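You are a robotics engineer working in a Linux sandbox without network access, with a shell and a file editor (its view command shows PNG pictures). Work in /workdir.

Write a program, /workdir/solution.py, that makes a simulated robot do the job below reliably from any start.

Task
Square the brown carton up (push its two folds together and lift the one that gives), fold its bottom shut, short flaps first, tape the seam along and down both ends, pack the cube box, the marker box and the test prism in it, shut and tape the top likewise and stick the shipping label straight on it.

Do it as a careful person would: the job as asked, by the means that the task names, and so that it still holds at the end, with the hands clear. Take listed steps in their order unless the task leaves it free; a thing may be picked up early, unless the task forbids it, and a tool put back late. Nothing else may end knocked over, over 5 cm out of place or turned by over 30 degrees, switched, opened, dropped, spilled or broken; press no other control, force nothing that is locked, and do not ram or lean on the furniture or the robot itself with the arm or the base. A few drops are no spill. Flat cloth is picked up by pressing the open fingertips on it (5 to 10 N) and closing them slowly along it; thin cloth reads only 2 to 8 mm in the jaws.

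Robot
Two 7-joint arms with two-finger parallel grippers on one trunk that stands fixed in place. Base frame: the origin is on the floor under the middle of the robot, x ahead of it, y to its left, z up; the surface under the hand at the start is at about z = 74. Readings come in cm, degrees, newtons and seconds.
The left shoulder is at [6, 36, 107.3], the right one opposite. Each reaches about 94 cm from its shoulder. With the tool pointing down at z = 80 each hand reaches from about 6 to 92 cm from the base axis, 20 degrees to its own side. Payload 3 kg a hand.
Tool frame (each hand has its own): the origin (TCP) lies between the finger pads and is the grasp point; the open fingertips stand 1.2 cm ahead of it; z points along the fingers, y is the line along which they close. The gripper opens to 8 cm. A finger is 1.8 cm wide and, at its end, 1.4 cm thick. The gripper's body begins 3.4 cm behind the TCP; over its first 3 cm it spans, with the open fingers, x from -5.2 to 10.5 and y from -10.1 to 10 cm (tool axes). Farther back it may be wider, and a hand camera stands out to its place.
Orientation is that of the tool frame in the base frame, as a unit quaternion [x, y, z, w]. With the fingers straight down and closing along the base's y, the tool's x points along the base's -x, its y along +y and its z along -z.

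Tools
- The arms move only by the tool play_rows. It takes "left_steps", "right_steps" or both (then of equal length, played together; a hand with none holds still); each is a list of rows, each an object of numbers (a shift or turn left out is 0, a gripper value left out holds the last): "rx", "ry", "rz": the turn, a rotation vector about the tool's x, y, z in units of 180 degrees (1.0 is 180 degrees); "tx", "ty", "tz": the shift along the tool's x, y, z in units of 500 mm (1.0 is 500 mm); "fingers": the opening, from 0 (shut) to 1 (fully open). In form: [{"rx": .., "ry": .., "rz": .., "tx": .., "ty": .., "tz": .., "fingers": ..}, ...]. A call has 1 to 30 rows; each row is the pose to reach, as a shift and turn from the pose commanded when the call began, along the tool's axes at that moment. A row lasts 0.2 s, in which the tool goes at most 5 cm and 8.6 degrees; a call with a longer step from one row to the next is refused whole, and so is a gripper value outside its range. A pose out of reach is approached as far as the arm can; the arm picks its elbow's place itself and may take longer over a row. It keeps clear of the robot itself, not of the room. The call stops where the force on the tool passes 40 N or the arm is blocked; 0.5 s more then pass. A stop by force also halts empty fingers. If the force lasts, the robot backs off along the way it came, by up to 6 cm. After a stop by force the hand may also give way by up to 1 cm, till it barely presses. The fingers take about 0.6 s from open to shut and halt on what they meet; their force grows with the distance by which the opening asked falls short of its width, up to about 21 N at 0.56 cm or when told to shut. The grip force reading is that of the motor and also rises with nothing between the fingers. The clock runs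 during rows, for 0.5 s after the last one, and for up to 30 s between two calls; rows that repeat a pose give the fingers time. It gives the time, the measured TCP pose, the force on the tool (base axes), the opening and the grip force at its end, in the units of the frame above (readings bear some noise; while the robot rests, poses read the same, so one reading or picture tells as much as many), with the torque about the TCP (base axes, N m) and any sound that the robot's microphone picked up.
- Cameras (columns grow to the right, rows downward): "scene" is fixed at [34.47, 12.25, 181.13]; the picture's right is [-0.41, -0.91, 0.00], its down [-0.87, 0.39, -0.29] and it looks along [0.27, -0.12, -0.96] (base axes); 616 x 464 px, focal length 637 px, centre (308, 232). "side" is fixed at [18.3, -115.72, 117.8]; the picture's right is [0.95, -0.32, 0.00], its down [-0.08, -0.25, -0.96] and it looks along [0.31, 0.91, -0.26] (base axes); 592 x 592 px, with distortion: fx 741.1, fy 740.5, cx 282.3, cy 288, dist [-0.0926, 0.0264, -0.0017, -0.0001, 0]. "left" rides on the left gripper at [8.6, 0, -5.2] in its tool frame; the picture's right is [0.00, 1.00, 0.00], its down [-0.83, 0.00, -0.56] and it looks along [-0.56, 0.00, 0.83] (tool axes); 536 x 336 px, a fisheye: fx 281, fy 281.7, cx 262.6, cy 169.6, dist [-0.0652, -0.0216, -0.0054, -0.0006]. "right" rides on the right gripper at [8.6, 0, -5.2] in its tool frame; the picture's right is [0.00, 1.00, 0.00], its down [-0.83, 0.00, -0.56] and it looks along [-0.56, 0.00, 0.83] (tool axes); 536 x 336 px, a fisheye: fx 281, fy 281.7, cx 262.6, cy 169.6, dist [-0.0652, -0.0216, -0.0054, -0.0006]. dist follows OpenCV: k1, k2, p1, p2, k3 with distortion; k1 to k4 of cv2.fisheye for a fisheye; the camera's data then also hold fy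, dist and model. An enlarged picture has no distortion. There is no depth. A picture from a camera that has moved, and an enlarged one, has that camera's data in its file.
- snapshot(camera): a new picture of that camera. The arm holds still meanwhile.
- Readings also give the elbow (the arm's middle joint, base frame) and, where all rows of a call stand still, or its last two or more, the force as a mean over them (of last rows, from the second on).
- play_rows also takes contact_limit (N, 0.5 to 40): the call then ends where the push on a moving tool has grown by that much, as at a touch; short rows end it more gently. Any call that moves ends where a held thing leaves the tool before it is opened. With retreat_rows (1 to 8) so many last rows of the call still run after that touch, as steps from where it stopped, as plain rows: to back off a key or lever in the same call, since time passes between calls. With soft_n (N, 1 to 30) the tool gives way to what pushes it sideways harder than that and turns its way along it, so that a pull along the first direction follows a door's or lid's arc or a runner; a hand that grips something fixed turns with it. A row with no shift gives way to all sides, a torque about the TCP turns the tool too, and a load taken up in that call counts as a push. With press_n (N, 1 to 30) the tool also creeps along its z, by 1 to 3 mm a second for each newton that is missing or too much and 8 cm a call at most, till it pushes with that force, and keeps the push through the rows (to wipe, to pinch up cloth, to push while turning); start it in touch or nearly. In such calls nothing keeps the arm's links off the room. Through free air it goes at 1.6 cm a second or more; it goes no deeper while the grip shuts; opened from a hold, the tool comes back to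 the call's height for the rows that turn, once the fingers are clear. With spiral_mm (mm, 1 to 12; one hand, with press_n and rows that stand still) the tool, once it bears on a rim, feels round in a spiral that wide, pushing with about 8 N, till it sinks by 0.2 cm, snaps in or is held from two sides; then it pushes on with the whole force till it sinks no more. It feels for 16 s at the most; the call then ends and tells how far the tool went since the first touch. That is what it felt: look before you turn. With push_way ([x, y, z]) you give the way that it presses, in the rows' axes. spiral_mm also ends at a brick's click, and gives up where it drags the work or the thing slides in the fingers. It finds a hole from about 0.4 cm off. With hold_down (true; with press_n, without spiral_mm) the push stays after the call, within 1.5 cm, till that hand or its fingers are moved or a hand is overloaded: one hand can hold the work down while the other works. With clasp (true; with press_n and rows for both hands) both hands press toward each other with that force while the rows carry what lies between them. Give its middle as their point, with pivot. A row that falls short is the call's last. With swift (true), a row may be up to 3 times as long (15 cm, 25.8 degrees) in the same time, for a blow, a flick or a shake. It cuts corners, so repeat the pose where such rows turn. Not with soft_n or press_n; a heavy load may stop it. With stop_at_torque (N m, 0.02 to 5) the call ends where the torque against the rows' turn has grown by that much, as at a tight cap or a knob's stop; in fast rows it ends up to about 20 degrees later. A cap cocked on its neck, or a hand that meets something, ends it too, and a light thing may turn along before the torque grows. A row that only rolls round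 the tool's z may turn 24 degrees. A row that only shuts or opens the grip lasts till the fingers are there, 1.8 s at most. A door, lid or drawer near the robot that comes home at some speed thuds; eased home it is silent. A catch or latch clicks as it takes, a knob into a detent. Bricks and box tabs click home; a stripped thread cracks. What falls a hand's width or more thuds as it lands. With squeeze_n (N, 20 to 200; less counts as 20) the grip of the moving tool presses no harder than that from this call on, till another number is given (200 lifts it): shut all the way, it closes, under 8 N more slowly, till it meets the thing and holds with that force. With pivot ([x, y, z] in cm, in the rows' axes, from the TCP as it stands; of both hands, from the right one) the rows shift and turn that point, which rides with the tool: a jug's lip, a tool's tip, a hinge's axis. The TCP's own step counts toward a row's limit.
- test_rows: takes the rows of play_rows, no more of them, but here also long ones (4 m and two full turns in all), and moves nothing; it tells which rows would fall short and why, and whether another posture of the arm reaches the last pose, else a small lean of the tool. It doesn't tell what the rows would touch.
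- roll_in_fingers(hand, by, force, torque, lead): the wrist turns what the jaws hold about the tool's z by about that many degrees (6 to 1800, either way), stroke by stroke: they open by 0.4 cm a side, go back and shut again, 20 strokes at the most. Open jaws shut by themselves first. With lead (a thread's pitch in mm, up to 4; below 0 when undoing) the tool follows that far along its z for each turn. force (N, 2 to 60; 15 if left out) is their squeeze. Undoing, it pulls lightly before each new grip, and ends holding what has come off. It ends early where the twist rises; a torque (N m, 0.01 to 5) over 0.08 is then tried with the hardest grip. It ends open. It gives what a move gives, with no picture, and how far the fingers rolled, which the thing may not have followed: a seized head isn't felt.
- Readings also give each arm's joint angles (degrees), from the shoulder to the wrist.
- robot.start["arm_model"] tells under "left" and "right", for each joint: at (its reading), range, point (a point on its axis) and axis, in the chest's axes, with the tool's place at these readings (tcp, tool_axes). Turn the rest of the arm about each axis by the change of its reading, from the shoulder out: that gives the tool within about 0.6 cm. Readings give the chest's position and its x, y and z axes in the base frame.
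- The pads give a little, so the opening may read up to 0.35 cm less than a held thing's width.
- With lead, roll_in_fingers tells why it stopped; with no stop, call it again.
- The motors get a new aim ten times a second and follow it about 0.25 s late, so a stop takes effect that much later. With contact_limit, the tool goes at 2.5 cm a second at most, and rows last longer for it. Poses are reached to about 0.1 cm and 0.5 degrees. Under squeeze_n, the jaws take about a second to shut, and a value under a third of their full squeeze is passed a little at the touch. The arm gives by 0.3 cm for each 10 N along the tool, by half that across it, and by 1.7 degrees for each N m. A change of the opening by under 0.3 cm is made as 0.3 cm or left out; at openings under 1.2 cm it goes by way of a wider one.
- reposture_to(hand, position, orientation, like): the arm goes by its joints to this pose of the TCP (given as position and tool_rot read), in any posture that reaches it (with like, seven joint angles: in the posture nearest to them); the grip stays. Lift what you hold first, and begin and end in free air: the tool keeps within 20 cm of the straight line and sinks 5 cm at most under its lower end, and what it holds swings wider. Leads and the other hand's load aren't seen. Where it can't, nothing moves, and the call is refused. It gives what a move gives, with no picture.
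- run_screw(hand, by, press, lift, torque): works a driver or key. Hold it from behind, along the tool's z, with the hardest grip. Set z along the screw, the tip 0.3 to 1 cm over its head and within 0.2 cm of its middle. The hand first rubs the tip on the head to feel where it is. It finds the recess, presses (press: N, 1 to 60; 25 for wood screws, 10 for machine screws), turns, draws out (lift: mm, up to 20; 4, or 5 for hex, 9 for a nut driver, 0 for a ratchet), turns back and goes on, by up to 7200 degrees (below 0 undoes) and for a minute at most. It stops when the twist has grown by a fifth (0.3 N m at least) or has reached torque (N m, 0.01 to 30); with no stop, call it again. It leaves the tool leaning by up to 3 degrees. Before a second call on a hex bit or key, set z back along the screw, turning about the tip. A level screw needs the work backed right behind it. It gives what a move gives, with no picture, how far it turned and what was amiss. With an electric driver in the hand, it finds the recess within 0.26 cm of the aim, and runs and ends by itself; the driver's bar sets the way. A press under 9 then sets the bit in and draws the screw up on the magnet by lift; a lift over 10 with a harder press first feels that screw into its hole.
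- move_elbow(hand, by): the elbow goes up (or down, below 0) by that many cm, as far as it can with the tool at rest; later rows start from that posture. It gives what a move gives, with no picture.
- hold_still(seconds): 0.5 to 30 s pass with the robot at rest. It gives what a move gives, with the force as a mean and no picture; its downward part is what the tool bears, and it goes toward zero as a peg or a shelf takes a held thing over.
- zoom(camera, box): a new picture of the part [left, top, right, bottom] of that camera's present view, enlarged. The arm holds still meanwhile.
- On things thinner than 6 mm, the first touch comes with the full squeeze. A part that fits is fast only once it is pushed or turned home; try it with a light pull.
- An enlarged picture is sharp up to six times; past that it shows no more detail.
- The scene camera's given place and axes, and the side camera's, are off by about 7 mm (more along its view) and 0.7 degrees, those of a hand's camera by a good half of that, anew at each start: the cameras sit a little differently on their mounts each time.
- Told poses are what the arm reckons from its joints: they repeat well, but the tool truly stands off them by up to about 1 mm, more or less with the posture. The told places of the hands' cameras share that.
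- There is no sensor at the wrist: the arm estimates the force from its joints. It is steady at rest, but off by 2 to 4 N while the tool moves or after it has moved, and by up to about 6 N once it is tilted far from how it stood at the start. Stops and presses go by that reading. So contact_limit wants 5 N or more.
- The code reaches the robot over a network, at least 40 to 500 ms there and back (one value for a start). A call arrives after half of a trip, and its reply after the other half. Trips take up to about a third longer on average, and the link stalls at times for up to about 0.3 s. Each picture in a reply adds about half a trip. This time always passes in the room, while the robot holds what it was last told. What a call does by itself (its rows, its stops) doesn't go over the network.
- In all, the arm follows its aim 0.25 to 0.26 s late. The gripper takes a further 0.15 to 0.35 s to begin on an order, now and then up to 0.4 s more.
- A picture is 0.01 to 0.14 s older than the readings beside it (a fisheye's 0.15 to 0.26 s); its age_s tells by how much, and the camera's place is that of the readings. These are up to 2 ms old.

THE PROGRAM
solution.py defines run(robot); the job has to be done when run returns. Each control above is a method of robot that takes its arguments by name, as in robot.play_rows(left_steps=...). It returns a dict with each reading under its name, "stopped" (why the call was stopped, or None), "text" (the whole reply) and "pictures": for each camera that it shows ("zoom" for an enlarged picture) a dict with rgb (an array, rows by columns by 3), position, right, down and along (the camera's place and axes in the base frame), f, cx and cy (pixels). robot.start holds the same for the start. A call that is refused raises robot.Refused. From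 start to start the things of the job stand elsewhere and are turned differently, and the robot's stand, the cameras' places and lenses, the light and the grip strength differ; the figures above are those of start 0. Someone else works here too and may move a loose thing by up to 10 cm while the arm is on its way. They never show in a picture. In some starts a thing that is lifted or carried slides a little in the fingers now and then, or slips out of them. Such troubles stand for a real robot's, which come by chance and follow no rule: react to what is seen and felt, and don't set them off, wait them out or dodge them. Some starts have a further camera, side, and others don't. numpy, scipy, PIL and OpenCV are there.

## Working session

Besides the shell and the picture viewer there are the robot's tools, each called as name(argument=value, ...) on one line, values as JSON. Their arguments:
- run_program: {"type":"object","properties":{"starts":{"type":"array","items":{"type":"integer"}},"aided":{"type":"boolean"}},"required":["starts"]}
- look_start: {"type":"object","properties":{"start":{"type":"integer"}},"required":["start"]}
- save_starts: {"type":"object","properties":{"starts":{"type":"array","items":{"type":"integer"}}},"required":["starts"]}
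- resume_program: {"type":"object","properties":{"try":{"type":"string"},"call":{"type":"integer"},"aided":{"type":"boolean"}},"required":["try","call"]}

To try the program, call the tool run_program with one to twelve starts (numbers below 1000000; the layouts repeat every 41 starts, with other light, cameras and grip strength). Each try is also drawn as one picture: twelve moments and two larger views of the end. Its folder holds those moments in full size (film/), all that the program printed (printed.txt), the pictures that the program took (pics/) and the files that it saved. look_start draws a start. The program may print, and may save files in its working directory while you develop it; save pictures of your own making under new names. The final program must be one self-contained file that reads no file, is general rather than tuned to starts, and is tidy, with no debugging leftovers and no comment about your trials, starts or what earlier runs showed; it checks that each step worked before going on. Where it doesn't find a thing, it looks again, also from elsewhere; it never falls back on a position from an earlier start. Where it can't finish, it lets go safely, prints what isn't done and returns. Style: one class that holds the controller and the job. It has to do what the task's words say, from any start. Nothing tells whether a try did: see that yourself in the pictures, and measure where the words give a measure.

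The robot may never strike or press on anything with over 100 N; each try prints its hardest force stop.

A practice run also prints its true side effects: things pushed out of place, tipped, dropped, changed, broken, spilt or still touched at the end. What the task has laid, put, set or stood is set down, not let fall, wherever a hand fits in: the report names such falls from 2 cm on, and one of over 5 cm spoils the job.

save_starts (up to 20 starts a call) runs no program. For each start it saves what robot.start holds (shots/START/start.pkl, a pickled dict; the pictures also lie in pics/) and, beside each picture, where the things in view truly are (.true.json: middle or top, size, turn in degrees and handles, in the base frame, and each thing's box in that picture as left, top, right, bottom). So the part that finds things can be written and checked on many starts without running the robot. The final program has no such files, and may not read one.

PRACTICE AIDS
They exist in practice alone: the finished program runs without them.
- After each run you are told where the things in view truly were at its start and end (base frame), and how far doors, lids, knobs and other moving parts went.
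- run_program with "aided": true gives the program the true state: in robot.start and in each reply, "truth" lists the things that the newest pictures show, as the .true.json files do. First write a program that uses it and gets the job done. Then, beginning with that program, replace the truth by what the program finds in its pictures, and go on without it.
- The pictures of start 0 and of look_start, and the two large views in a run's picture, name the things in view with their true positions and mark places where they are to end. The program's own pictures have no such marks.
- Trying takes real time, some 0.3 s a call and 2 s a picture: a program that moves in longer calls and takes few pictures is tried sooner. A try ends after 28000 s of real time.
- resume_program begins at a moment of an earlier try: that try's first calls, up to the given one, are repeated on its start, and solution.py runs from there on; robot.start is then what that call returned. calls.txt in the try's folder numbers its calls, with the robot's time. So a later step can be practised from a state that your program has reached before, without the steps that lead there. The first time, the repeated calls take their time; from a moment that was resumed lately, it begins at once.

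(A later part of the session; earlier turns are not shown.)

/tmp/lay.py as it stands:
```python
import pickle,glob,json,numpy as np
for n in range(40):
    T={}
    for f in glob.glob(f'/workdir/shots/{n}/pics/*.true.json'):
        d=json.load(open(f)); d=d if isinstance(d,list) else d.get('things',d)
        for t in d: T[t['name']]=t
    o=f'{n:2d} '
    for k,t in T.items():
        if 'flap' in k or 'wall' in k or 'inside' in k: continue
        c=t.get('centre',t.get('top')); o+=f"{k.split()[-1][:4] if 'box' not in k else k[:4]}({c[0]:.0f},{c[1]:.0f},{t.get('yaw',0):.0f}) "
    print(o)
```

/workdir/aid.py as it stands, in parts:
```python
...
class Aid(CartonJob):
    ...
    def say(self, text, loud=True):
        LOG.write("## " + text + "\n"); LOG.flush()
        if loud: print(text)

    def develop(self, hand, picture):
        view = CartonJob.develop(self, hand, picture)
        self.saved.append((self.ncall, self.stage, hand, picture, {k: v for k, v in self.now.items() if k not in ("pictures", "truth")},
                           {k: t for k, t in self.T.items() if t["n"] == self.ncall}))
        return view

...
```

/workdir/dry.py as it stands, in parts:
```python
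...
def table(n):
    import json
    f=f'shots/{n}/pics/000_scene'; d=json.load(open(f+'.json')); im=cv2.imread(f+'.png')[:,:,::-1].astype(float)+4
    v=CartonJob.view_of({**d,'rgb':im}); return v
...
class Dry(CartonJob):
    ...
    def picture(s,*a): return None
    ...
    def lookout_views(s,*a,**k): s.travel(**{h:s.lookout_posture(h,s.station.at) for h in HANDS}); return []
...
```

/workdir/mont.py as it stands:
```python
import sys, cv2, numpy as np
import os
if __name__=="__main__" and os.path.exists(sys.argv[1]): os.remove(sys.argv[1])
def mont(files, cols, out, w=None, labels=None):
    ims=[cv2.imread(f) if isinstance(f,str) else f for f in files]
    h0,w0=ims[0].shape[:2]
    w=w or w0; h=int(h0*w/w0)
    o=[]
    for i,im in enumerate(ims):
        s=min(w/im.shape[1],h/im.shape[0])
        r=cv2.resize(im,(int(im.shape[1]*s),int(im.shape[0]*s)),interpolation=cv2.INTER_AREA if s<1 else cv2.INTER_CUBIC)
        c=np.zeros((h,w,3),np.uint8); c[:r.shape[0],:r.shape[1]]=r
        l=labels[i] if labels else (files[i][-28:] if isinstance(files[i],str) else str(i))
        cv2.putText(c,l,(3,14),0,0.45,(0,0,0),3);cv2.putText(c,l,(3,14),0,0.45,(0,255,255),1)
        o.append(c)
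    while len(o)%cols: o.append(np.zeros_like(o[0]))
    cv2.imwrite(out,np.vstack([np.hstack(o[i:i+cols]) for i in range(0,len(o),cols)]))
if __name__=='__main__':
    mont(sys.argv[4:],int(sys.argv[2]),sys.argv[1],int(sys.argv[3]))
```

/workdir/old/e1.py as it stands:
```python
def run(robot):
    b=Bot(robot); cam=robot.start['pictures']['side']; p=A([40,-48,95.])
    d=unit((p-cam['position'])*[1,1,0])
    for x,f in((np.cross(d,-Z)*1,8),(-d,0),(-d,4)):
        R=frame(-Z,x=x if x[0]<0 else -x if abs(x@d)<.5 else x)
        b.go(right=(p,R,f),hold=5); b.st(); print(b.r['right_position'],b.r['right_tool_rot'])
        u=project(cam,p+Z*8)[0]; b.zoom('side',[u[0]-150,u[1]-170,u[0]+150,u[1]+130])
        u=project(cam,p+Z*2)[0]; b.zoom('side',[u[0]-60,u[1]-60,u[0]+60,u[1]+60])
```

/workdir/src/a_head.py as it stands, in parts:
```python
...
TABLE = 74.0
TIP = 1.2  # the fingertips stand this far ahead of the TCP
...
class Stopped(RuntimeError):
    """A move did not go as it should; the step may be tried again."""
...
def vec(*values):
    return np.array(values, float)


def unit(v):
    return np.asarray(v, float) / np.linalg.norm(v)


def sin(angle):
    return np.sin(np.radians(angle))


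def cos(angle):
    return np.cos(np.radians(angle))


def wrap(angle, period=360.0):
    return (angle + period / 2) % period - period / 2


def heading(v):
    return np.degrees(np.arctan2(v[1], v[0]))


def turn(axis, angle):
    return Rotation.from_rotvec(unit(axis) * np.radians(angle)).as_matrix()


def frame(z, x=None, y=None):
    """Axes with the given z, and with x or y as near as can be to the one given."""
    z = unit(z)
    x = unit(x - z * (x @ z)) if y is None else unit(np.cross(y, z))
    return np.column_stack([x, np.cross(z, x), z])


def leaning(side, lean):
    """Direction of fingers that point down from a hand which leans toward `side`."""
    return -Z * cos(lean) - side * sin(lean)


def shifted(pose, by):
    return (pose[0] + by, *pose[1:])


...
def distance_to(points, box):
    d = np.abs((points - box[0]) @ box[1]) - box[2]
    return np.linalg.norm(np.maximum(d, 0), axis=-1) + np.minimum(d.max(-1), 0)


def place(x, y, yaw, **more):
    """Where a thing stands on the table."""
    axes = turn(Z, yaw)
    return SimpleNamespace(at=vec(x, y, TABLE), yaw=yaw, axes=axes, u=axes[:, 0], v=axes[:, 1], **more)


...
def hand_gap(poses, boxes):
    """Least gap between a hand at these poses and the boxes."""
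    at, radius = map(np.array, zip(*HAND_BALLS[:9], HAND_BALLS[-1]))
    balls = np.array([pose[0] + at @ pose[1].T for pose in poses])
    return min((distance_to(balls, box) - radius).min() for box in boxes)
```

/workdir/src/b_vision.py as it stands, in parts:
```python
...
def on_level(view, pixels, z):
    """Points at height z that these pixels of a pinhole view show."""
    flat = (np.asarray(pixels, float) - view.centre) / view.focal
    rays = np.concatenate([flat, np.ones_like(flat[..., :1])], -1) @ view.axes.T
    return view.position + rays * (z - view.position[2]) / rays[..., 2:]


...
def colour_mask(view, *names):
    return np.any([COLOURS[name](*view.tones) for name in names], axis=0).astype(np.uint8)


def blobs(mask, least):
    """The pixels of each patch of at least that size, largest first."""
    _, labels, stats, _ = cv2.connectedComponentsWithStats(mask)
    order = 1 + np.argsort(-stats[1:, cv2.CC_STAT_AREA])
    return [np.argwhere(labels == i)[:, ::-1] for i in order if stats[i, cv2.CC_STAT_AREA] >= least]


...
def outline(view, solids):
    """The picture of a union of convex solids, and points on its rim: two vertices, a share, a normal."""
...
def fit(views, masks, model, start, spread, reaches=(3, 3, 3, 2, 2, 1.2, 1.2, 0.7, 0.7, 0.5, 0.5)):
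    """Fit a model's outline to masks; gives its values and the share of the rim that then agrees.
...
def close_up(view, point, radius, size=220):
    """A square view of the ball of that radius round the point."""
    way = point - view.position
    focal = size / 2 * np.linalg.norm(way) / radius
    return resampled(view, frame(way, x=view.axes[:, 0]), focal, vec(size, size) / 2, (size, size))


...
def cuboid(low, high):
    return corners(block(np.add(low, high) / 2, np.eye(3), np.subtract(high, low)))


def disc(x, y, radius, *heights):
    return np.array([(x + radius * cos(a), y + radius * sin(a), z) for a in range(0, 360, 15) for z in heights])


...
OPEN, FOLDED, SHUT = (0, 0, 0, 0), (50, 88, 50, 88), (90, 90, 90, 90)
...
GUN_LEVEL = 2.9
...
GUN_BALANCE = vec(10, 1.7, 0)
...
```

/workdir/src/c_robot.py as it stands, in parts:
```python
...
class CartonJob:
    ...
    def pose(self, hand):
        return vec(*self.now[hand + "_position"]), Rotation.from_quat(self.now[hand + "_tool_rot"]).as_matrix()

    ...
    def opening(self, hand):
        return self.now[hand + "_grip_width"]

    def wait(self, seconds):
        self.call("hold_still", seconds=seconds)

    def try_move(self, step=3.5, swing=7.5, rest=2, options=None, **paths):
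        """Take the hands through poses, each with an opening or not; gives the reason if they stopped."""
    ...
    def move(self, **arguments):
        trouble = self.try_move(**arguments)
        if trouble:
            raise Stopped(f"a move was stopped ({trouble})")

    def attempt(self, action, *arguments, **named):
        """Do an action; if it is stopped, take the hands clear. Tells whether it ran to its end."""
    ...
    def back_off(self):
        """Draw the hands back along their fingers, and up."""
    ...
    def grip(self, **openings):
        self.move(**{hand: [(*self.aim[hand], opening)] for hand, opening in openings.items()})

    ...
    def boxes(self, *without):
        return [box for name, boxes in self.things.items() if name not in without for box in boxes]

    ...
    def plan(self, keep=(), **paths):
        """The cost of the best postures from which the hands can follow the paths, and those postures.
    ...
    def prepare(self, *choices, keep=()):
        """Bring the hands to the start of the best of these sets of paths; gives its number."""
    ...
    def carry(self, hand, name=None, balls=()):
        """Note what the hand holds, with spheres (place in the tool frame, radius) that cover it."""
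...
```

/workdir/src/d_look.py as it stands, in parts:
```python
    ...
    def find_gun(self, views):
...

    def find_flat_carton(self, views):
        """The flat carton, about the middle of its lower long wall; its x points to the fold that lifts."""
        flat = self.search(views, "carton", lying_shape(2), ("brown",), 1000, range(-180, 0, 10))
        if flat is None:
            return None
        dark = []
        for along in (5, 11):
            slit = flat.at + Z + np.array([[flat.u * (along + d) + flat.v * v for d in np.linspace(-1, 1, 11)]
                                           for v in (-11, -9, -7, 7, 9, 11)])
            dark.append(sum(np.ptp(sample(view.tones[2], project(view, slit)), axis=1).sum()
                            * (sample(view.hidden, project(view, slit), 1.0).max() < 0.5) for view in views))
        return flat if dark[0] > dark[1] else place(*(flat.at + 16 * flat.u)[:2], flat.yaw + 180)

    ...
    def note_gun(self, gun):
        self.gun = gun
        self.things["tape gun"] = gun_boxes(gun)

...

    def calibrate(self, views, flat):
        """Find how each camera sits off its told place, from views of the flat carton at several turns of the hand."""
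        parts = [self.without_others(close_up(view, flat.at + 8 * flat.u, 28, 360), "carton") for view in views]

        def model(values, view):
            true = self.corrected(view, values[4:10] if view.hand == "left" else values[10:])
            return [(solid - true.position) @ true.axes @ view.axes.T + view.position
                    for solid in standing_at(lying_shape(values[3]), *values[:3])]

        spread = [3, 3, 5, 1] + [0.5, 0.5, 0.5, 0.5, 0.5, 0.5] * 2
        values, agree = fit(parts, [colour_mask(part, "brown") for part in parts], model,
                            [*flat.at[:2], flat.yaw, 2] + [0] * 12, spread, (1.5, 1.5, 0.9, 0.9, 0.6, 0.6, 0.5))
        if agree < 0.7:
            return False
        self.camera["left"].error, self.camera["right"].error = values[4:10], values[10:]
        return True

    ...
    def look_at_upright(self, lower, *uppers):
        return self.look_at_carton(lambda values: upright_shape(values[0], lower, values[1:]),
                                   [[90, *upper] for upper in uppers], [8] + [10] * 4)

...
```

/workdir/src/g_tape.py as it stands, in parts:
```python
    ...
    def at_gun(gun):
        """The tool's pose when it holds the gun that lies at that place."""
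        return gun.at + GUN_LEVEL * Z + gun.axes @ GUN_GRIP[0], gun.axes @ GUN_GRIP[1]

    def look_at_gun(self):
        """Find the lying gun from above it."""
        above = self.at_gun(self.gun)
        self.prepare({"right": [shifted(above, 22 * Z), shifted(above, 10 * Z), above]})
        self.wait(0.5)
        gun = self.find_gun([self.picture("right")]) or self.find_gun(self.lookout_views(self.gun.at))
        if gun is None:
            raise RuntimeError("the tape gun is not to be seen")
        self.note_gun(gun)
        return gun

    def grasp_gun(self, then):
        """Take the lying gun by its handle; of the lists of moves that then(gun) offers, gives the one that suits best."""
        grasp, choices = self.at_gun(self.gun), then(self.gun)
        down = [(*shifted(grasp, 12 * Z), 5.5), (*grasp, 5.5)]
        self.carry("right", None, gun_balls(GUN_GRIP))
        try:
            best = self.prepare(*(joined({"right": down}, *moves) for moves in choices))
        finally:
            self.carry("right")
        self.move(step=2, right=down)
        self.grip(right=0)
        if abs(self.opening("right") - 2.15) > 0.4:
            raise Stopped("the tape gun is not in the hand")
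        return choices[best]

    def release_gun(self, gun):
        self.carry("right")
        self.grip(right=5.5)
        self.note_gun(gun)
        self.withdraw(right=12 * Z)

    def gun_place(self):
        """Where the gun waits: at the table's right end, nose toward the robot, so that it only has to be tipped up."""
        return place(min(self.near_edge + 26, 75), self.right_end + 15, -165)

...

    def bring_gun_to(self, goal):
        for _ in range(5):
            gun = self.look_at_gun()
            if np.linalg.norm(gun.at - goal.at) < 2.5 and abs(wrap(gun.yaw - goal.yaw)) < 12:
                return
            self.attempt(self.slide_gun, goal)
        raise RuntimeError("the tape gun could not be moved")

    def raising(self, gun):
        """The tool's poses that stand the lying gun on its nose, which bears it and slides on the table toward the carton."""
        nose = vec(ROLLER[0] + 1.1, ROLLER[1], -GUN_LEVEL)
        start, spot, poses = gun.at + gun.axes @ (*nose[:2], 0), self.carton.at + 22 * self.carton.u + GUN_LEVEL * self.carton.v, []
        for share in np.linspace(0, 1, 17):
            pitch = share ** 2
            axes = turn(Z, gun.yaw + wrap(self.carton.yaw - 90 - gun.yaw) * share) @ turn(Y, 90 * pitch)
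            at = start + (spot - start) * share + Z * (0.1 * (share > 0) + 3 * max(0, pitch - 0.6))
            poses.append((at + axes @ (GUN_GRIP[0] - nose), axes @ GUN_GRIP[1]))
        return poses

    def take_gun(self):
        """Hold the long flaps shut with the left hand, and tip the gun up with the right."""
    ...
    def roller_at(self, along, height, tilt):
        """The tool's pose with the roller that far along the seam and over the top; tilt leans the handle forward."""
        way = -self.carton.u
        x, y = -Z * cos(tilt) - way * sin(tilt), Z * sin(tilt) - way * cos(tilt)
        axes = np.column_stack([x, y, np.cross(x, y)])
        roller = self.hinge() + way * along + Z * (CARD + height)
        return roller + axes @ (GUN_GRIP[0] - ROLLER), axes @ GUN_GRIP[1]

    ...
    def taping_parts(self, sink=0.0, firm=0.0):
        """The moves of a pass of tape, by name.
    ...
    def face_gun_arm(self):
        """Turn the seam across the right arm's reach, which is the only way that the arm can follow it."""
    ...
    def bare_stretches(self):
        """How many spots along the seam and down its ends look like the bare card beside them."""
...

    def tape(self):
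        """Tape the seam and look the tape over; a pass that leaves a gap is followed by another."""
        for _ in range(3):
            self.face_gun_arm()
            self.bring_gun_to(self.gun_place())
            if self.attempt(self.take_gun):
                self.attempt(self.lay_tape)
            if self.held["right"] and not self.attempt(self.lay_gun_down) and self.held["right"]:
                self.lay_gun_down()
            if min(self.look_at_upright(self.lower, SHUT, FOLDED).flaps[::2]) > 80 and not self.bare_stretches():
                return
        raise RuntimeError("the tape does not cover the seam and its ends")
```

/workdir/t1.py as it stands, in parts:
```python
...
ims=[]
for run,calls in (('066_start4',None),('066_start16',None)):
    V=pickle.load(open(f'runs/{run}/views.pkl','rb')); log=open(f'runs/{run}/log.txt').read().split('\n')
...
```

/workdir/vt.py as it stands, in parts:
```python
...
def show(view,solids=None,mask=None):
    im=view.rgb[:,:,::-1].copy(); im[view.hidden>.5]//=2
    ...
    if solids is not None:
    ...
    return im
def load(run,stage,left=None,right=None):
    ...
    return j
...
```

```bash
cd /workdir; cat > t2.py <<'EOF'
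from vt import *
ims=[]
for run in ('066_start2','066_start8'):
    V=pickle.load(open(f'runs/{run}/views.pkl','rb'))
    j=load(run,'long')
    for v in V[-5:]:
        n,st,h,p,r,T=v[:6]; j.now=r; view=j.develop(h,p); g=T.get('red tape gun')
        print(run,n,h,p.get('model'),g and {k:g[k] for k in g if k not in('name','n','box')})
        if g: 
            c=close_up(view,vec(*g['centre']),20,330); ims.append(show(c,None,colour_mask(c,'red')))
cv2.imwrite('v/a.png',np.hstack(ims[:5]) if len(ims)<=5 else np.vstack([np.hstack(ims[:3]),np.hstack(ims[-3:])]))
EOF
OMP_NUM_THREADS=1 python t2.py; ./mk first=tape last=tape from=066_start16:long
```

```text
066_start2 192 left fisheye None
066_start2 193 right fisheye None
066_start2 196 right fisheye {'centre': [55.0, -57.1, 76.7], 'size': [30.7, 12.5, 5.8], 'yaw': 138.0, 'tilt': 176, 'foot_top_z': [72.7, 80.8], 'handles': [[60.7, -64.6, 76.1]]}
066_start2 199 left fisheye None
066_start2 200 right fisheye None
066_start8 272 left None None
066_start8 273 right None None
066_start8 277 right fisheye {'centre': [91.9, -45.0, 78.9], 'size': [30.7, 12.5, 5.8], 'yaw': 177.0, 'tilt': 90, 'foot_top_z': [67.6, 90.3], 'handles': [[101.2, -45.6, 77.2]]}
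066_start8 281 left fisheye None
066_start8 282 right fisheye None
resume 066_start16 call 132
```

View /workdir/v/a.png

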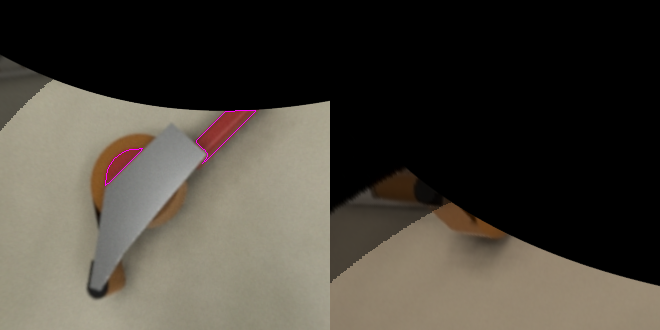

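```bash
cd /workdir; cat > ex3.py <<'EOF'


def _steps(self):
    def drop():
        self.bring_gun_to(self.gun_place())
        self.take_gun()
        self.move(step=2, swing=4, **self.taping_parts()["come"])
        self.carry("right"); self.grip(right=2.6); self.wait(1); self.back_off()
        self.lookout_views(self.station.at)
        axes = frame(leaning(X, 0), x=-X)
        for x, y in ((55, -35), (60, -58), (48, -58)):
            self.prepare({"right": [(vec(x, y, 108), axes, 8)]}); self.grip(right=8); self.picture("right")
        self.say(str(self.T.get("red tape gun")))
    return [("tape", self.tape), ("drop", drop)]
Aid.steps = _steps
EOF
./mk from=066_start16:long ex3.py plans
```

```text
resume 066_start16 call 132
```

resume_program(try="066_start16", call=132, aided=true)

```text
start 16: the program ran to its end; ended at 544 s after 106 calls; force stops 0; side effects: none; picture: runs/067_start16/film.png
truly, at the start (base frame, cm): brown carton middle [62.8, -3.2, 74.2], turned -100.0 degrees; cube box middle [57.3, 21.1, 75.5], turned -118.0 degrees; brown carton inside top [58.4, -2.4, 82.3], turned -100.0 degrees; marker box middle [61.1, 40.5, 75.7], turned 80.0 degrees; test prism middle [47.8, 35.0, 75.8], turned 128.0 degrees; shipping label middle [71.7, 22.3, 81.5], turned -104.0 degrees; brown carton front bottom flap middle [53.8, -1.6, 74.2], turned to 0.0 degrees (shut 90.0, open 0.0); brown carton back bottom flap middle [51.1, -17.4, 75.1], turned to 0.0 degrees (shut 90.0, open 0.0); brown carton left bottom flap middle [54.7, 1.3, 74.8], turned to 0.0 degrees (shut 90.0, open 0.0); brown carton right bottom flap middle [51.0, -20.4, 74.5], turned to -0.0 degrees (shut 90.0, open 0.0); brown carton back wall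 middle [60.1, -19.0, 75.1], turned to 178.0 degrees (shut 90.0, open 0.0); brown carton left wall middle [63.3, -0.2, 74.8], turned to 2.0 degrees (shut 90.0, open 0.0); brown carton right wall middle [59.6, -21.9, 74.5], turned to 2.0 degrees (shut 90.0, open 0.0); brown carton left top flap middle [72.0, -1.7, 74.8], turned to 0.0 degrees (shut 90.0, open 0.0); brown carton front top flap middle [71.8, -4.7, 74.2], turned to 0.0 degrees (shut 90.0, open 0.0); brown carton back top flap middle [69.1, -20.5, 75.1], turned to 0.0 degrees (shut 90.0, open 0.0)
truly, at the end (base frame, cm): brown carton middle [46.2, -14.8, 87.1], turned -66.0 degrees; cube box middle [57.3, 21.1, 75.5], turned -118.0 degrees; brown carton inside top [53.7, -11.5, 91.6], turned -66.0 degrees; marker box middle [61.1, 40.5, 75.7], turned 80.0 degrees; test prism middle [47.8, 35.0, 75.8], turned 128.0 degrees; shipping label middle [71.7, 22.3, 81.5], turned -104.0 degrees; brown carton left bottom flap middle [50.8, -5.2, 91.8], turned to 90.0 degrees (shut 90.0, open 0.0); brown carton left wall middle [49.2, -1.5, 87.1], turned to 88.4 degrees (shut 90.0, open 0.0); brown carton front bottom flap middle [49.9, -13.2, 92.2], turned to 90.3 degrees (shut 90.0, open 0.0); brown carton back bottom flap middle [57.6, -10.2, 92.2], turned to 90.3 degrees (shut 90.0, open 0.0); red tape gun middle [67.2, -45.7, 78.9], turned 116.0 degrees; brown carton left top flap middle [49.2, -1.5, 78.4], turned to -0.0 degrees (shut 90.0, open 0.0); brown carton back wall middle [61.3, -8.5, 87.1], turned to 91.6 degrees (shut 90.0, open 0.0); brown carton right bottom flap middle [56.7, -18.1, 91.8], turned to 90.0 degrees (shut 90.0, open 0.0); brown carton right wall middle [58.3, -21.9, 87.1], turned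 to 88.4 degrees (shut 90.0, open 0.0)
truly, parts that move: brown carton front bottom flap turns from 90 (shut) to 0 (open) degrees: 0 at the start, -90.1 to 90.3 on the way, 90.3 at the end; brown carton back bottom flap turns from 90 (shut) to 0 (open) degrees: 0 at the start, -89.4 to 90.3 on the way, 90.3 at the end; brown carton left bottom flap turns from 90 (shut) to 0 (open) degrees: 0 at the start, 0 to 147.1 on the way, 90 at the end; brown carton right bottom flap turns from 90 (shut) to 0 (open) degrees: -0 at the start, -0.1 to 145.5 on the way, 90 at the end; brown carton back wall turns from 90 (shut) to 0 (open) degrees: 178 at the start, 45 to 178 on the way, 91.6 at the end; brown carton left wall turns from 90 (shut) to 0 (open) degrees: 2 at the start, 2 to 135 on the way, 88.4 at the end; brown carton right wall turns from 90 (shut) to 0 (open) degrees: 2 at the start, 2 to 135 on the way, 88.4 at the end; brown carton left top flap turns from 90 (shut) to 0 (open) degrees: 0 at the start, 0 to 0 on the way, -0 at the end
costs [15]
bare 0
costs [21]
{'name': 'red tape gun', 'centre': [67.2, -45.7, 78.9], 'size': [30.7, 12.5, 5.8], 'yaw': 116.0, 'tilt': 90, 'foot_top_z': [67.6, 90.3], 'handles': [[71.3, -54.1, 77.2]], 'n': 238}
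done: tape 202, drop 238
```

```bash
cd /workdir; cat > t2.py <<'EOF'
from vt import *
import sys
run=sys.argv[1]; ims=[]
V=pickle.load(open(glob.glob(f'runs/{run}*')[0]+'/views.pkl','rb'))
j=load('066_start16','long')
for v in V[-5:]:
    n,st,h,p,r,T=v[:6]; j.now=r; view=j.develop(h,p); g=T.get('red tape gun')
    ims.append(show(view,None,colour_mask(view,'red')))
c=close_up(view,vec(*g['centre']),20,336); ims.append(np.pad(show(c,None,colour_mask(c,'red')),((0,0),(100,100),(0,0))))
cv2.imwrite('v/a.png',np.vstack([np.hstack(ims[:3]),np.hstack(ims[-3:])]))
EOF
OMP_NUM_THREADS=1 python t2.py 067; sed -n 1,200p runs/067_start16/log.txt | cut -c1-210 | sed 's/l\[[^r]*r\[/r[/' | sed -n 22,62p
```

```text
152 play t348 r[ 59.9 -57.9  77.2] F[ 0.5 -0.4  1.6] g5.50 q[ 117  -61 -126   97  -60   79    0]
153 play t349 r[ 59.8 -58.   89.2] F[ 1.3 -1.3  0. ] g5.50 q[ 112  -51 -118   99  -52   87   -3]
## plan ['right'] 0.2 [array([ 112,  -39, -117,   96,  -42,   93,  -10])]
154 repo t350 r[ 59.9 -58.   99.2] F[-0.4 -0.4  1.3] g5.50 q[ 111  -41 -115   96  -43   93   -9]
155 hold t351 r[ 59.9 -58.   99.2] F[-1.9 -0.2  0.6] g5.50 q[ 111  -41 -115   95  -43   94   -9]
## plan ['left', 'right'] 14.6 [array([  8,   8,  34, 117,  -3,  52, -24]), array([ 114,  -48, -121,  100,  -49,   85,   -5])]
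157 repo t355 r[ 59.9 -58.   99.2] F[ 0.5 -0.3  2.3] g5.50 q[ 111  -41 -115   95  -43   94   -9]
158 repo t356 r[ 59.6 -58.1  89.2] F[1.2 0.5 2.4] g5.50 q[ 113  -48 -120   99  -49   85   -4]
## costs [15]
159 play t358 r[ 59.6 -58.   77.2] F[ 0.2 -0.2  3. ] g5.50 q[ 118  -60 -128   98  -58   78    0]
160 play t360 r[ 59.6 -58.1  77.2] F[ 0.2 -0.   3.5] g2.18 q[ 118  -60 -128   98  -58   78    0]
161 play t364 r[ 59.6 -58.1  77.2] F[-0.8 -0.5  2.3] g2.18 q[ 118  -60 -128   98  -58   77    0]
162 play t365 r[ 59.6 -58.   77.2] F[ 1.2 -0.9  2.9] g2.18 q[ 118  -60 -128   98  -58   77    0]
163 play t372 r[ 65.9 -36.   94.2] F[ 1.4 -1.  -4.2] g2.18 q[ 102  -53 -111  125 -115   10   55]
164 play t374 r[ 62.9 -35.3  94.8] F[ 1.5 -0.8 -3.7] g2.18 q[  90  -79 -103  131 -152   17   68]
165 play t378 r[ 64.5 -39.1  96.7] F[-0.4 -0.7 -3.1] g2.18 q[ 100  -68 -118  118 -116  -21   79]
166 play t382 r[ 63.8 -37.4 104.5] F[ 0.7 -1.1 -4.1] g2.18 q[  96  -58 -111  121 -114  -22   87] !None ['heard: rip, rip']
167 play t389 r[ 58.7 -25.5 112.7] F[ 0.3 -1.4 -4.2] g2.18 q[  84  -53  -77  139 -128   16   82]
168 play t393 r[ 58.7 -25.4 111.1] F[ 0.   0.9 -3.8] g2.18 q[  85  -55  -79  139 -132   17   84] !stopped in row 16 (right hand): the force 
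169 play t394 r[ 58.7 -25.4 111.1] F[-0.8  0.7 -0.9] g2.18 q[  85  -54  -79  139 -131   17   83]
170 play t399 r[ 54.6 -15.6 111.1] F[ 1.5 -1.1  8.5] g2.18 q[  93  -54  -72  145 -131   31   93] !None ['heard: rip, rip, rip']
171 play t406 r[ 54.6 -15.6 111.1] F[ 0.6 -0.6  5.2] g2.18 q[  93  -54  -72  145 -131   31   93]
172 play t409 r[ 54.6 -15.5 111.1] F[-0.4 -1.2  5.3] g2.18 q[  93  -54  -72  145 -131   31   93]
173 play t411 r[ 54.5 -15.5 111.1] F[-0.2 -0.5  5.3] g2.18 q[  93  -54  -72  145 -131   31   93]
174 play t416 r[ 50.9  -6.8 111.1] F[ 1.7 -0.8  7.4] g2.18 q[ 104  -48  -68  146 -128   41  102] !None ['heard: rip, rip, rip']
175 play t422 r[ 44.4   8.6 107.3] F[-1.3  0.9 -3.4] g2.18 q[ 128   -1  -68  133 -102   53   84] !None ['heard: rip']
176 play t427 r[41.7 14.9 99.2] F[ 1.2 -0.  -2.4] g2.18 q[121  34 -56 122 -86  52  67]
177 play t430 r[41.8 14.4 93.9] F[-0.5  6.  -2.9] g2.18 q[118  40 -53 121 -85  50  74] !None ['heard: rip']
178 play t437 r[ 45.3   6.4 104.2] F[-1.1  2.  -4.9] g2.18 q[ 125   -1  -70  136 -108   46   98] !None ['heard: snap']
179 play t438 r[ 45.3   6.4 104.2] F[-1.1  2.  -4.9] g2.18 q[ 125   -1  -70  136 -108   46   98]
180 play t441 r[ 44.6   8.2 115. ] F[ 0.3 -1.7 -4.2] g2.18 q[ 123  -23  -61  133 -105   55   88]
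181 play t443 r[ 44.7   8.2 115. ] F[ 0.6 -0.8 -4.9] g2.18 q[ 123  -23  -61  133 -105   55   88]
182 play t447 r[ 63.  -35.3 115.2] F[-0.1 -1.  -3.2] g2.18 q[  80  -57  -82  133 -105   11   47]
## plan ['right'] 1.2 [array([  80,  -58,  -82,  133, -106,   11,   48])]
183 play t450 r[ 63.  -35.4  94.8] F[ 0.8 -0.5 -4.7] g2.18 q[  88  -84 -103  132 -148   20   60]
184 play t456 r[ 62.8 -54.3  78. ] F[ 0.8  2.9 -2.1] g2.18 q[ 121  -63 -124   94  -60   80    2]
185 play t458 r[ 59.8 -58.3  77.4] F[-0.  -0.2 -2.5] g2.18 q[ 116  -62 -125   97  -61   80    0]
186 play t460 r[ 59.8 -58.3  77.4] F[ 1. -0.  1.] g5.50 q[ 116  -62 -125   97  -61   80    0]
187 play t461 r[ 59.8 -58.2  89.5] F[0.7 0.2 1. ] g5.50 q[ 112  -51 -117   99  -53   88   -3]
188 repo t463 r[ 59.8 -58.2  89.5] F[1.6 0.3 1.8] g5.50 q[ 112  -51 -117   99  -53   88   -3]
189 repo t465 r[ 59.8 -58.2  89.5] F[1.  0.9 2.6] g5.50 q[ 112  -51 -117   99  -53   88   -3]
```

View /workdir/v/a.png

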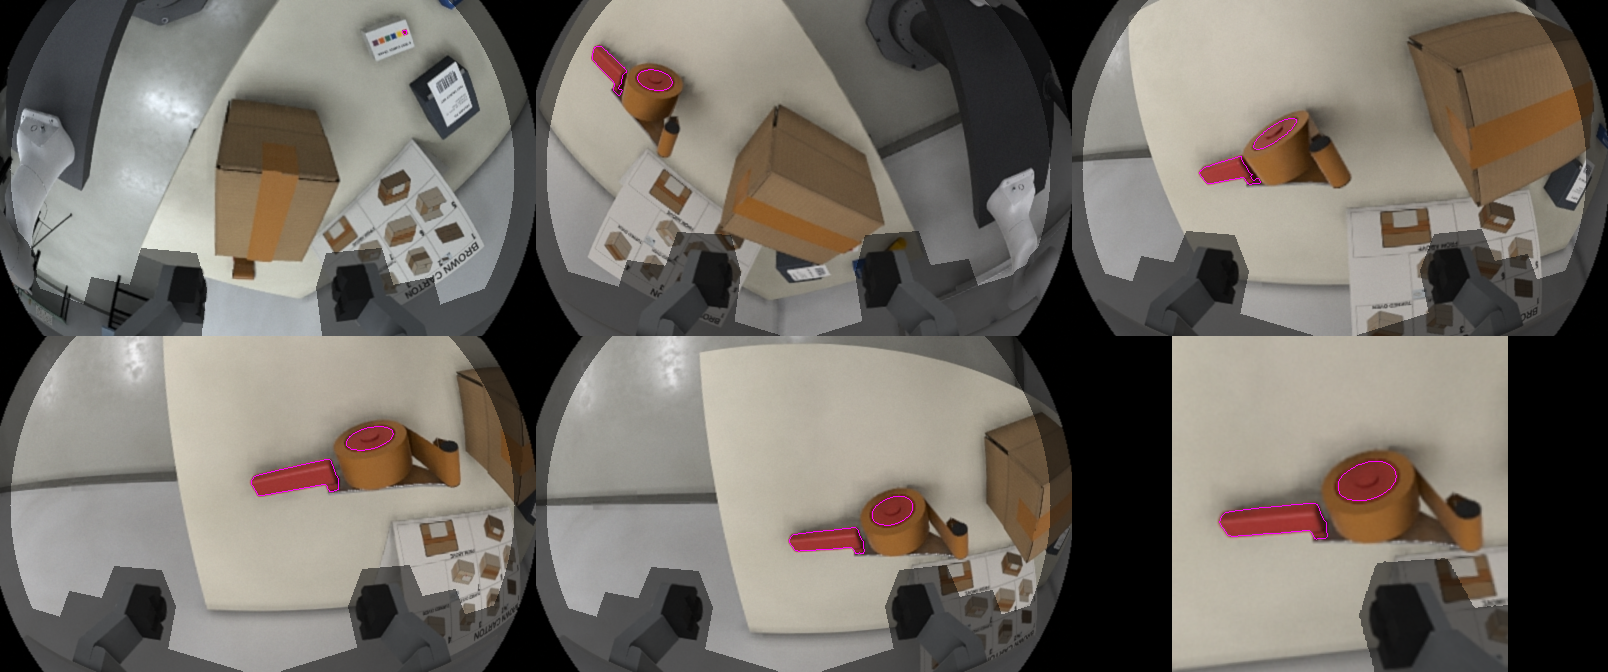

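```bash
cd /workdir
python - <<'EOF'
p='src/d_look.py'; s=open(p).read()
s=s.replace('''    def find_flat_carton(''','''    def find_handle(self, views):
        """The middle of the gun's handle and the way from it to the nose, however the gun has fallen; or None."""
        def axes_of(values):
            return turn(Z, values[3]) @ turn(Y, values[4])

        def model(values, _=None):
            return [disc(0, 0, 1.35, -6.3, 6.3)[:, ::-1] @ axes_of(values).T + values[:3]]

        def red_round(point):
            return sum(colour_mask(close_up(view, point, 5, 30), "red").sum() for view in views)

        best, best_score = None, 0.6
        for top in map(overhead, views):
            for blob in blobs(colour_mask(top, "red") * (top.hidden < 0.5), 100)[:2]:
                column, row = np.linalg.eigh(np.cov(blob.T))[1][:, 1]
                for level in (2.5, 12, 21):
                    seed = on_level(top, blob.mean(0), TABLE + level)
                    parts = [close_up(view, seed, 13, 130) for view in views]
                    masks = [colour_mask(part, "red") for part in parts]
                    values, agree = fit(parts, masks, model, (*seed, heading((row, column)), 0), (5, 5, 3, 20, 15))
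                    drawn = [outline(part, model(values))[0] * (1 - part.hidden) for part in parts]
                    score = agree * sum((d * mask).sum() / (d.sum() + 100) for d, mask in zip(drawn, masks))
                    if score > best_score and values[2] > TABLE:
                        best, best_score = values, score
        if best is None:
            return None
        along = axes_of(best)[:, 0]
        return best[:3], max((along, -along), key=lambda way: red_round(best[:3] + 13 * way))

    def find_flat_carton(''')
open(p,'w').write(s)
EOF
cat > t2.py <<'EOF'
from vt import *
import sys
j=load('066_start16','long')
def get(run,sl):
    V=pickle.load(open(glob.glob(f'runs/{run}*')[0]+'/views.pkl','rb')); out=[]; g=None
    for v in V[sl]:
        n,st,h,p,r,T=v[:6]; j.now=r; out.append(j.develop(h,p)); g=T.get('red tape gun') or g
    return out,g
for run,sl in (('067',slice(-5,None)),('067',slice(-5,-3)),('067',slice(-3,-1)),('067',slice(-2,None)),('066_start2',slice(-3,None)),('066_start8',slice(-3,None))):
    V,g=get(run,sl); t=time.time(); h=j.find_handle(V); f=j.find_gun(V[-1:])
    print(run,h and (h[0],heading(h[1]).round(),np.degrees(np.arcsin(h[1][2])).round()),g and (g['handles'],g['yaw']),'%.1fs'%(time.time()-t),f and (f.at,f.yaw,f.score))
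for run in ('067','066_start2','066_start4','066_start8','066_start16'):
  V=pickle.load(open(glob.glob(f'runs/{run}*')[0]+'/views.pkl','rb')); o=[]
  j.camera=pickle.load(open(glob.glob(f'runs/{run}*')[0].replace('067','066')+'/state_long.pkl','rb'))['camera']
  for v in V:
    n,st,h,p,r,T=v[:6]; g=T.get('red tape gun')
    if h=='right' and g and g['tilt']<5 and abs(r['right_position'][2]-99.2)<.5:
        j.now=r; f=j.find_gun([j.develop(h,p)]); o.append(f and round(float(f.score),2))
  print(run,o)
EOF
OMP_NUM_THREADS=1 python t2.py
```

```text
067 (array([ 70.85, -53.62,  77.48]), np.float64(115.0), np.float64(25.0)) ([[71.3, -54.1, 77.2]], 116.0) 2.7s None
067 None None 0.3s None
067 (array([ 71.88, -53.11,  76.08]), np.float64(105.0), np.float64(10.0)) ([[71.3, -54.1, 77.2]], 116.0) 0.6s (array([ 71.06, -53.51,  74.  ]), np.float64(108.89340290111657), np.float64(0.4789915966386555))
067 (array([ 71.52, -53.17,  76.56]), np.float64(94.0), np.float64(-4.0)) ([[71.3, -54.1, 77.2]], 116.0) 0.6s None
066_start2 None ([[60.7, -64.6, 76.1]], 138.0) 0.4s None
066_start8 None ([[101.2, -45.6, 77.2]], 177.0) 0.1s None
067 [0.88, 0.89, 0.95]
066_start2 [0.88, 0.82]
066_start4 [0.91, 0.86, 0.85, 0.85]
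066_start8 [0.96, 0.9, 0.95]
066_start16 [0.93, 0.88, 0.96, 0.9, 0.9, 0.92]
```

```bash
cd /workdir; python - <<'EOF'
p='src/d_look.py'; s=open(p).read()
s=s.replace("for level in (2.5, 12, 21):","for level in (2.5, 7, 13, 21):")
s=s.replace("(*seed, heading((row, column)), 0), (5, 5, 3, 20, 15))","(*seed, heading((row, column)), 0), (5, 5, 3, 20, 20),\n                                        (1.3,) * 6 + (0.9, 0.9, 0.7, 0.7))")
s=s.replace("disc(0, 0, 1.35, -6.3, 6.3)[:, ::-1]","cuboid((-6.3, -1.2, -1.2), (6.3, 1.2, 1.2))")
s=s.replace("best, best_score = None, 0.6","best, best_score = None, 0.4")
open(p,'w').write(s)
EOF
cat > t2.py <<'EOF'
from vt import *
import sys
j=load('066_start16','long')
def get(run,sl):
    V=pickle.load(open(glob.glob(f'runs/{run}*')[0]+'/views.pkl','rb')); out=[]; g=None
    for v in V[sl]:
        n,st,h,p,r,T=v[:6]; j.now=r; out.append(j.develop(h,p)); g=T.get('red tape gun') or g
    return out,g
if __name__=='__main__':
  for run,sl in (('067',slice(-5,None)),('067',slice(-5,-3)),('067',slice(-3,-1)),('067',slice(-2,None)),('067',slice(-3,None)),('067',slice(-1,None)),('066_start2',slice(-3,None)),('066_start8',slice(-3,None))):
    V,g=get(run,sl); t=time.time(); h=j.find_handle(V); f=j.find_gun(V[-1:])
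    print(run,h and (h[0],int(heading(h[1])),int(np.degrees(np.arcsin(h[1][2])))),g and (g['handles'],g['yaw']),'%.1fs'%(time.time()-t))
EOF
OMP_NUM_THREADS=1 python t2.py
```

```text
067 (array([ 71.14, -53.52,  77.  ]), 116, 22) ([[71.3, -54.1, 77.2]], 116.0) 1.4s
067 None None 0.2s
067 (array([ 71.55, -53.21,  76.14]), 109, 11) ([[71.3, -54.1, 77.2]], 116.0) 0.3s
067 (array([ 71.18, -53.05,  76.93]), 105, 9) ([[71.3, -54.1, 77.2]], 116.0) 0.3s
067 (array([ 71.16, -53.49,  76.97]), 114, 20) ([[71.3, -54.1, 77.2]], 116.0) 0.7s
067 (array([ 71.76, -53.03,  76.29]), 94, 0) ([[71.3, -54.1, 77.2]], 116.0) 0.1s
066_start2 (array([ 61.69, -65.81,  75.23]), 140, 22) ([[60.7, -64.6, 76.1]], 138.0) 0.2s
066_start8 None ([[101.2, -45.6, 77.2]], 177.0) 0.1s
```

```bash
cd /workdir; python - <<'EOF'
p='src/g_tape.py'; s=open(p).read()
a=s.index('    def look_at_gun'); b=s.index('    def grasp_gun')
s=s[:a]+'''    def look_at_gun(self):
        """The gun's place, if it lies right side up near where it was."""
        above = self.at_gun(self.gun)
        self.prepare({"right": [shifted(above, 22 * Z), shifted(above, 10 * Z), above]})
        self.wait(0.5)
        gun = self.find_gun([self.picture("right")])
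        if gun and gun.score > 0.7 and np.linalg.norm(gun.at - self.gun.at) < 14:
            self.note_gun(gun)
            return gun
        return None

'''+s[b:]
a=s.index('    def bring_gun_to'); b=s.index('    def raising')
s=s[:a]+'''    def search_gun(self):
        """Look all over the table for the gun; gives the middle of its handle, the way to its nose, and the views."""
        x = self.near_edge + 12
        views = self.lookout_views(self.station.at)
        for hand, y in (("right", -55), ("right", -35), ("left", 20), ("right", -10)):
            views += self.views_from_above(hand, [vec(x, y, TABLE + 40)])
            found = self.find_handle(views)
            if found:
                break
        else:
            raise RuntimeError("the tape gun is not to be seen on the table")
        above = vec(*found[0][:2], max(found[0][2] + 24, TABLE + 32))
        close = self.views_from_above("right", [above + by for by in ((-6, -13, 0), (-22, 0, 0), (-6, 13, 0))])
        return (*(self.find_handle(views + close) or found), close)

    def lay_down_hanging_gun(self, left, on_edge):
        """Take the gun, which hangs by its butt, to free table and lay it down with the tool's `left` (1 or -1) y to its left."""
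        middle, start = vec(min(self.near_edge + 19, 66), self.right_end + 19, TABLE), self.aim["right"]

        def path(yaw, length=28.0):
            way = turn(Z, yaw)[:, 0]
            axes, nose = frame(leaning(-way, 25), y=left * np.cross(Z, way)), middle + 14 * way
            line = np.linspace(start[0] * (1, 1, 0) + TABLE * Z, nose, 12)
            clear = next((h for h in (3, 10, 23) if min(distance_to(line + Z * (h + 6), box).min() for box in self.boxes()) > 6), 31)
            top, end = Z * max(TABLE + 29 + clear, start[0][2]), 2.2 if on_edge else GUN_LEVEL
            arc = [(nose - way * length * cos(a) + Z * (end + (length - end) * sin(a)), axes) for a in range(90, -1, -6)]
            return [start, (start[0] * (1, 1, 0) + top, start[1]), (nose * (1, 1, 0) + top, axes), (nose + 32 * Z, axes), *arc]

        def lying(yaw):
            return place(*(middle - turn(Z, yaw) @ GUN_BALANCE)[:2], yaw)

        yaw = min(range(0, 360, 45), key=lambda yaw: self.plan(["right"], right=path(yaw))[0]
                  + self.plan(right=[self.at_gun(lying(yaw))])[0] + min(hand_gap(path(yaw), self.boxes()) - 2, 0) ** 2 * 10)
        self.move(step=2.5, right=path(yaw)[1:4])
        self.try_move(step=0.3, rest=0, options={"contact_limit": 7}, right=path(yaw, 25)[4:5])
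        self.move(step=1.5, right=path(yaw, self.pose("right")[0][2] - TABLE)[5:])
        self.release_gun(lying(yaw))
        if on_edge:
            roll, across = self.gun.at + 12.5 * self.gun.u + Z * (8.5 + TIP), self.gun.v
            push = [(roll + across * by + Z * up, frame(-Z, x=-self.gun.u), 0) for by, up in ((7, 9), (7, 0), (-3, 0), (-3, 12))]
            self.prepare({"right": push})
            self.move(step=1, right=push)

    def fetch_gun(self):
        """Lift the fallen gun by its butt, and lay it right side up on the right of the table."""
        self.things.pop("tape gun", None)
        middle, along, views = self.search_gun()
        way, butt, lying = unit(along * (1, 1, 0)), middle - 4 * along, self.find_gun(views)
        butt[2] = max(butt[2], TABLE + 2)
        ways = [[(butt - 10 * axes[:, 2] + 8 * Z, axes, 7.5), (butt - 5 * axes[:, 2], axes, 7.5), (butt, axes, 7.5),
                 (butt + 5 * way + 29 * Z, frame(leaning(-way, lean / 2), x=axes[:, 0]))]
                for lean in (20, 0, -20) for axes in (frame(leaning(-way, lean), x=camera * way) for camera in (1, -1))]
        room = [min(hand_gap(poses[:3], self.boxes()), 1) for poses in ways]
        ways = [poses for poses, gap in zip(ways, room) if gap > max(room) - 1]
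        poses = ways[self.prepare(*({"right": poses} for poses in ways))]
        self.move(step=2, right=poses[:2])
        self.try_move(step=0.5, options={"contact_limit": 10}, right=poses[2:3])
        self.grip(right=0)
        if not 1.7 < self.opening("right") < 4:
            raise Stopped("the tape gun is not in the hand")
        on_edge = self.opening("right") > 2.7
        left = np.sign(poses[2][1][:, 1] @ np.cross(Z, way)) * (1 if on_edge or lying and lying.score > 0.7 else -1)
        self.carry("right", "tape gun", [((0, 0, z), 5) for z in (10, 17, 24)])
        self.move(step=1.5, right=poses[3:])
        self.lay_down_hanging_gun(left, on_edge)

    def bring_gun_to(self, goal):
        for _ in range(8):
            gun = self.look_at_gun()
            if gun is None:
                self.attempt(self.fetch_gun)
            elif np.linalg.norm(gun.at - goal.at) > 2.5 or abs(wrap(gun.yaw - goal.yaw)) > 12:
                self.attempt(self.slide_gun, goal)
            else:
                return
            if self.held["right"]:
                self.attempt(self.lay_down_hanging_gun, 1, False)
        raise RuntimeError("the tape gun could not be moved")

'''+s[b:]
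a=s.index('    def tape(self)')
s=s[:a]+'''    def tape(self):
        """Tape the seam and look the tape over; a pass that leaves a gap is followed by another."""
        for _ in range(5):
            self.face_gun_arm()
            self.bring_gun_to(self.gun_place())
            laid = self.attempt(self.take_gun) and self.attempt(self.lay_tape)
            if not (self.held["right"] and self.attempt(self.lay_gun_down)):
                if self.held["right"]:
                    self.attempt(self.lay_gun_down)
                self.bring_gun_to(self.gun_place())
            if min(self.look_at_upright(self.lower, SHUT, FOLDED).flaps[::2]) > 80 and self.bare_stretches() <= laid:
                return
        raise RuntimeError("the tape does not cover the seam and its ends")

'''
open(p,'w').write(s)
p='src/d_look.py'; s=open(p).read()
s=s.replace('''    def calibrate(''','''    def views_from_above(self, hand, positions):
        """Pictures taken looking down and ahead, from those of the positions that the arm can reach."""
        views = []
        for position in positions:
            poses = [{hand: [(position, frame(leaning(X, lean), x=-X))]} for lean in (5, -15)]
            if min(self.plan(**pose)[0] for pose in poses) < 30:
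                self.prepare(*poses)
                self.grip(**{hand: 8})
                views.append(self.picture(hand))
        return views

    def calibrate(''')
open(p,'w').write(s)
EOF
cat > ex3.py <<'EOF'


def _steps(self):
    def truth(tag):
        g = self.T.get("red tape gun"); self.say("%s gun %s y%s t%s n%s" % (tag, g["handles"], g["yaw"], g["tilt"], g["n"]))
    def drop(*names):
        self.bring_gun_to(self.gun_place()); truth("ready")
        self.take_gun()
        parts = self.taping_parts()
        for name in names:
            self.move(step=2, swing=4, **(parts[name] if isinstance(name, str) else {"right": [self.roller_at(*name)]}))
        self.carry("right"); self.grip(right=2.6); self.wait(1); self.back_off()
    def end():
        self.bring_gun_to(self.gun_place()); truth("ready"); self.look_at_upright(self.lower, SHUT)
    f0 = self.find_handle
    def fh(views):
        r = f0(views); self.say("handle %s" % (r and "%s %s" % r)); truth("") if r else 0; return r
    self.find_handle = fh
    self.state = lambda: {k: v for k, v in vars(self).items() if k not in ("robot", "now", "saved", "T", "find_handle", "state")}
    return [("f0", end), ("d1", lambda: drop((-22, 5, 0), (-11, 5, 0))), ("f1", end), ("d2", drop), ("f2", end)]
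Aid.steps = _steps
EOF
./mk from=067_start16:drop ex3.py
```

```text
resume 067_start16 call 238
```

```bash
cd /workdir; (OMP_NUM_THREADS=1 nohup python dry.py 4 5 7 8 9 10 11 13 14 15 16 17 18 19 20 22 23 24 25 26 27 28 29 30 31 33 34 35 36 37 38 39 > v/d2.txt 2>&1 &)
```

```text
(no output)
```

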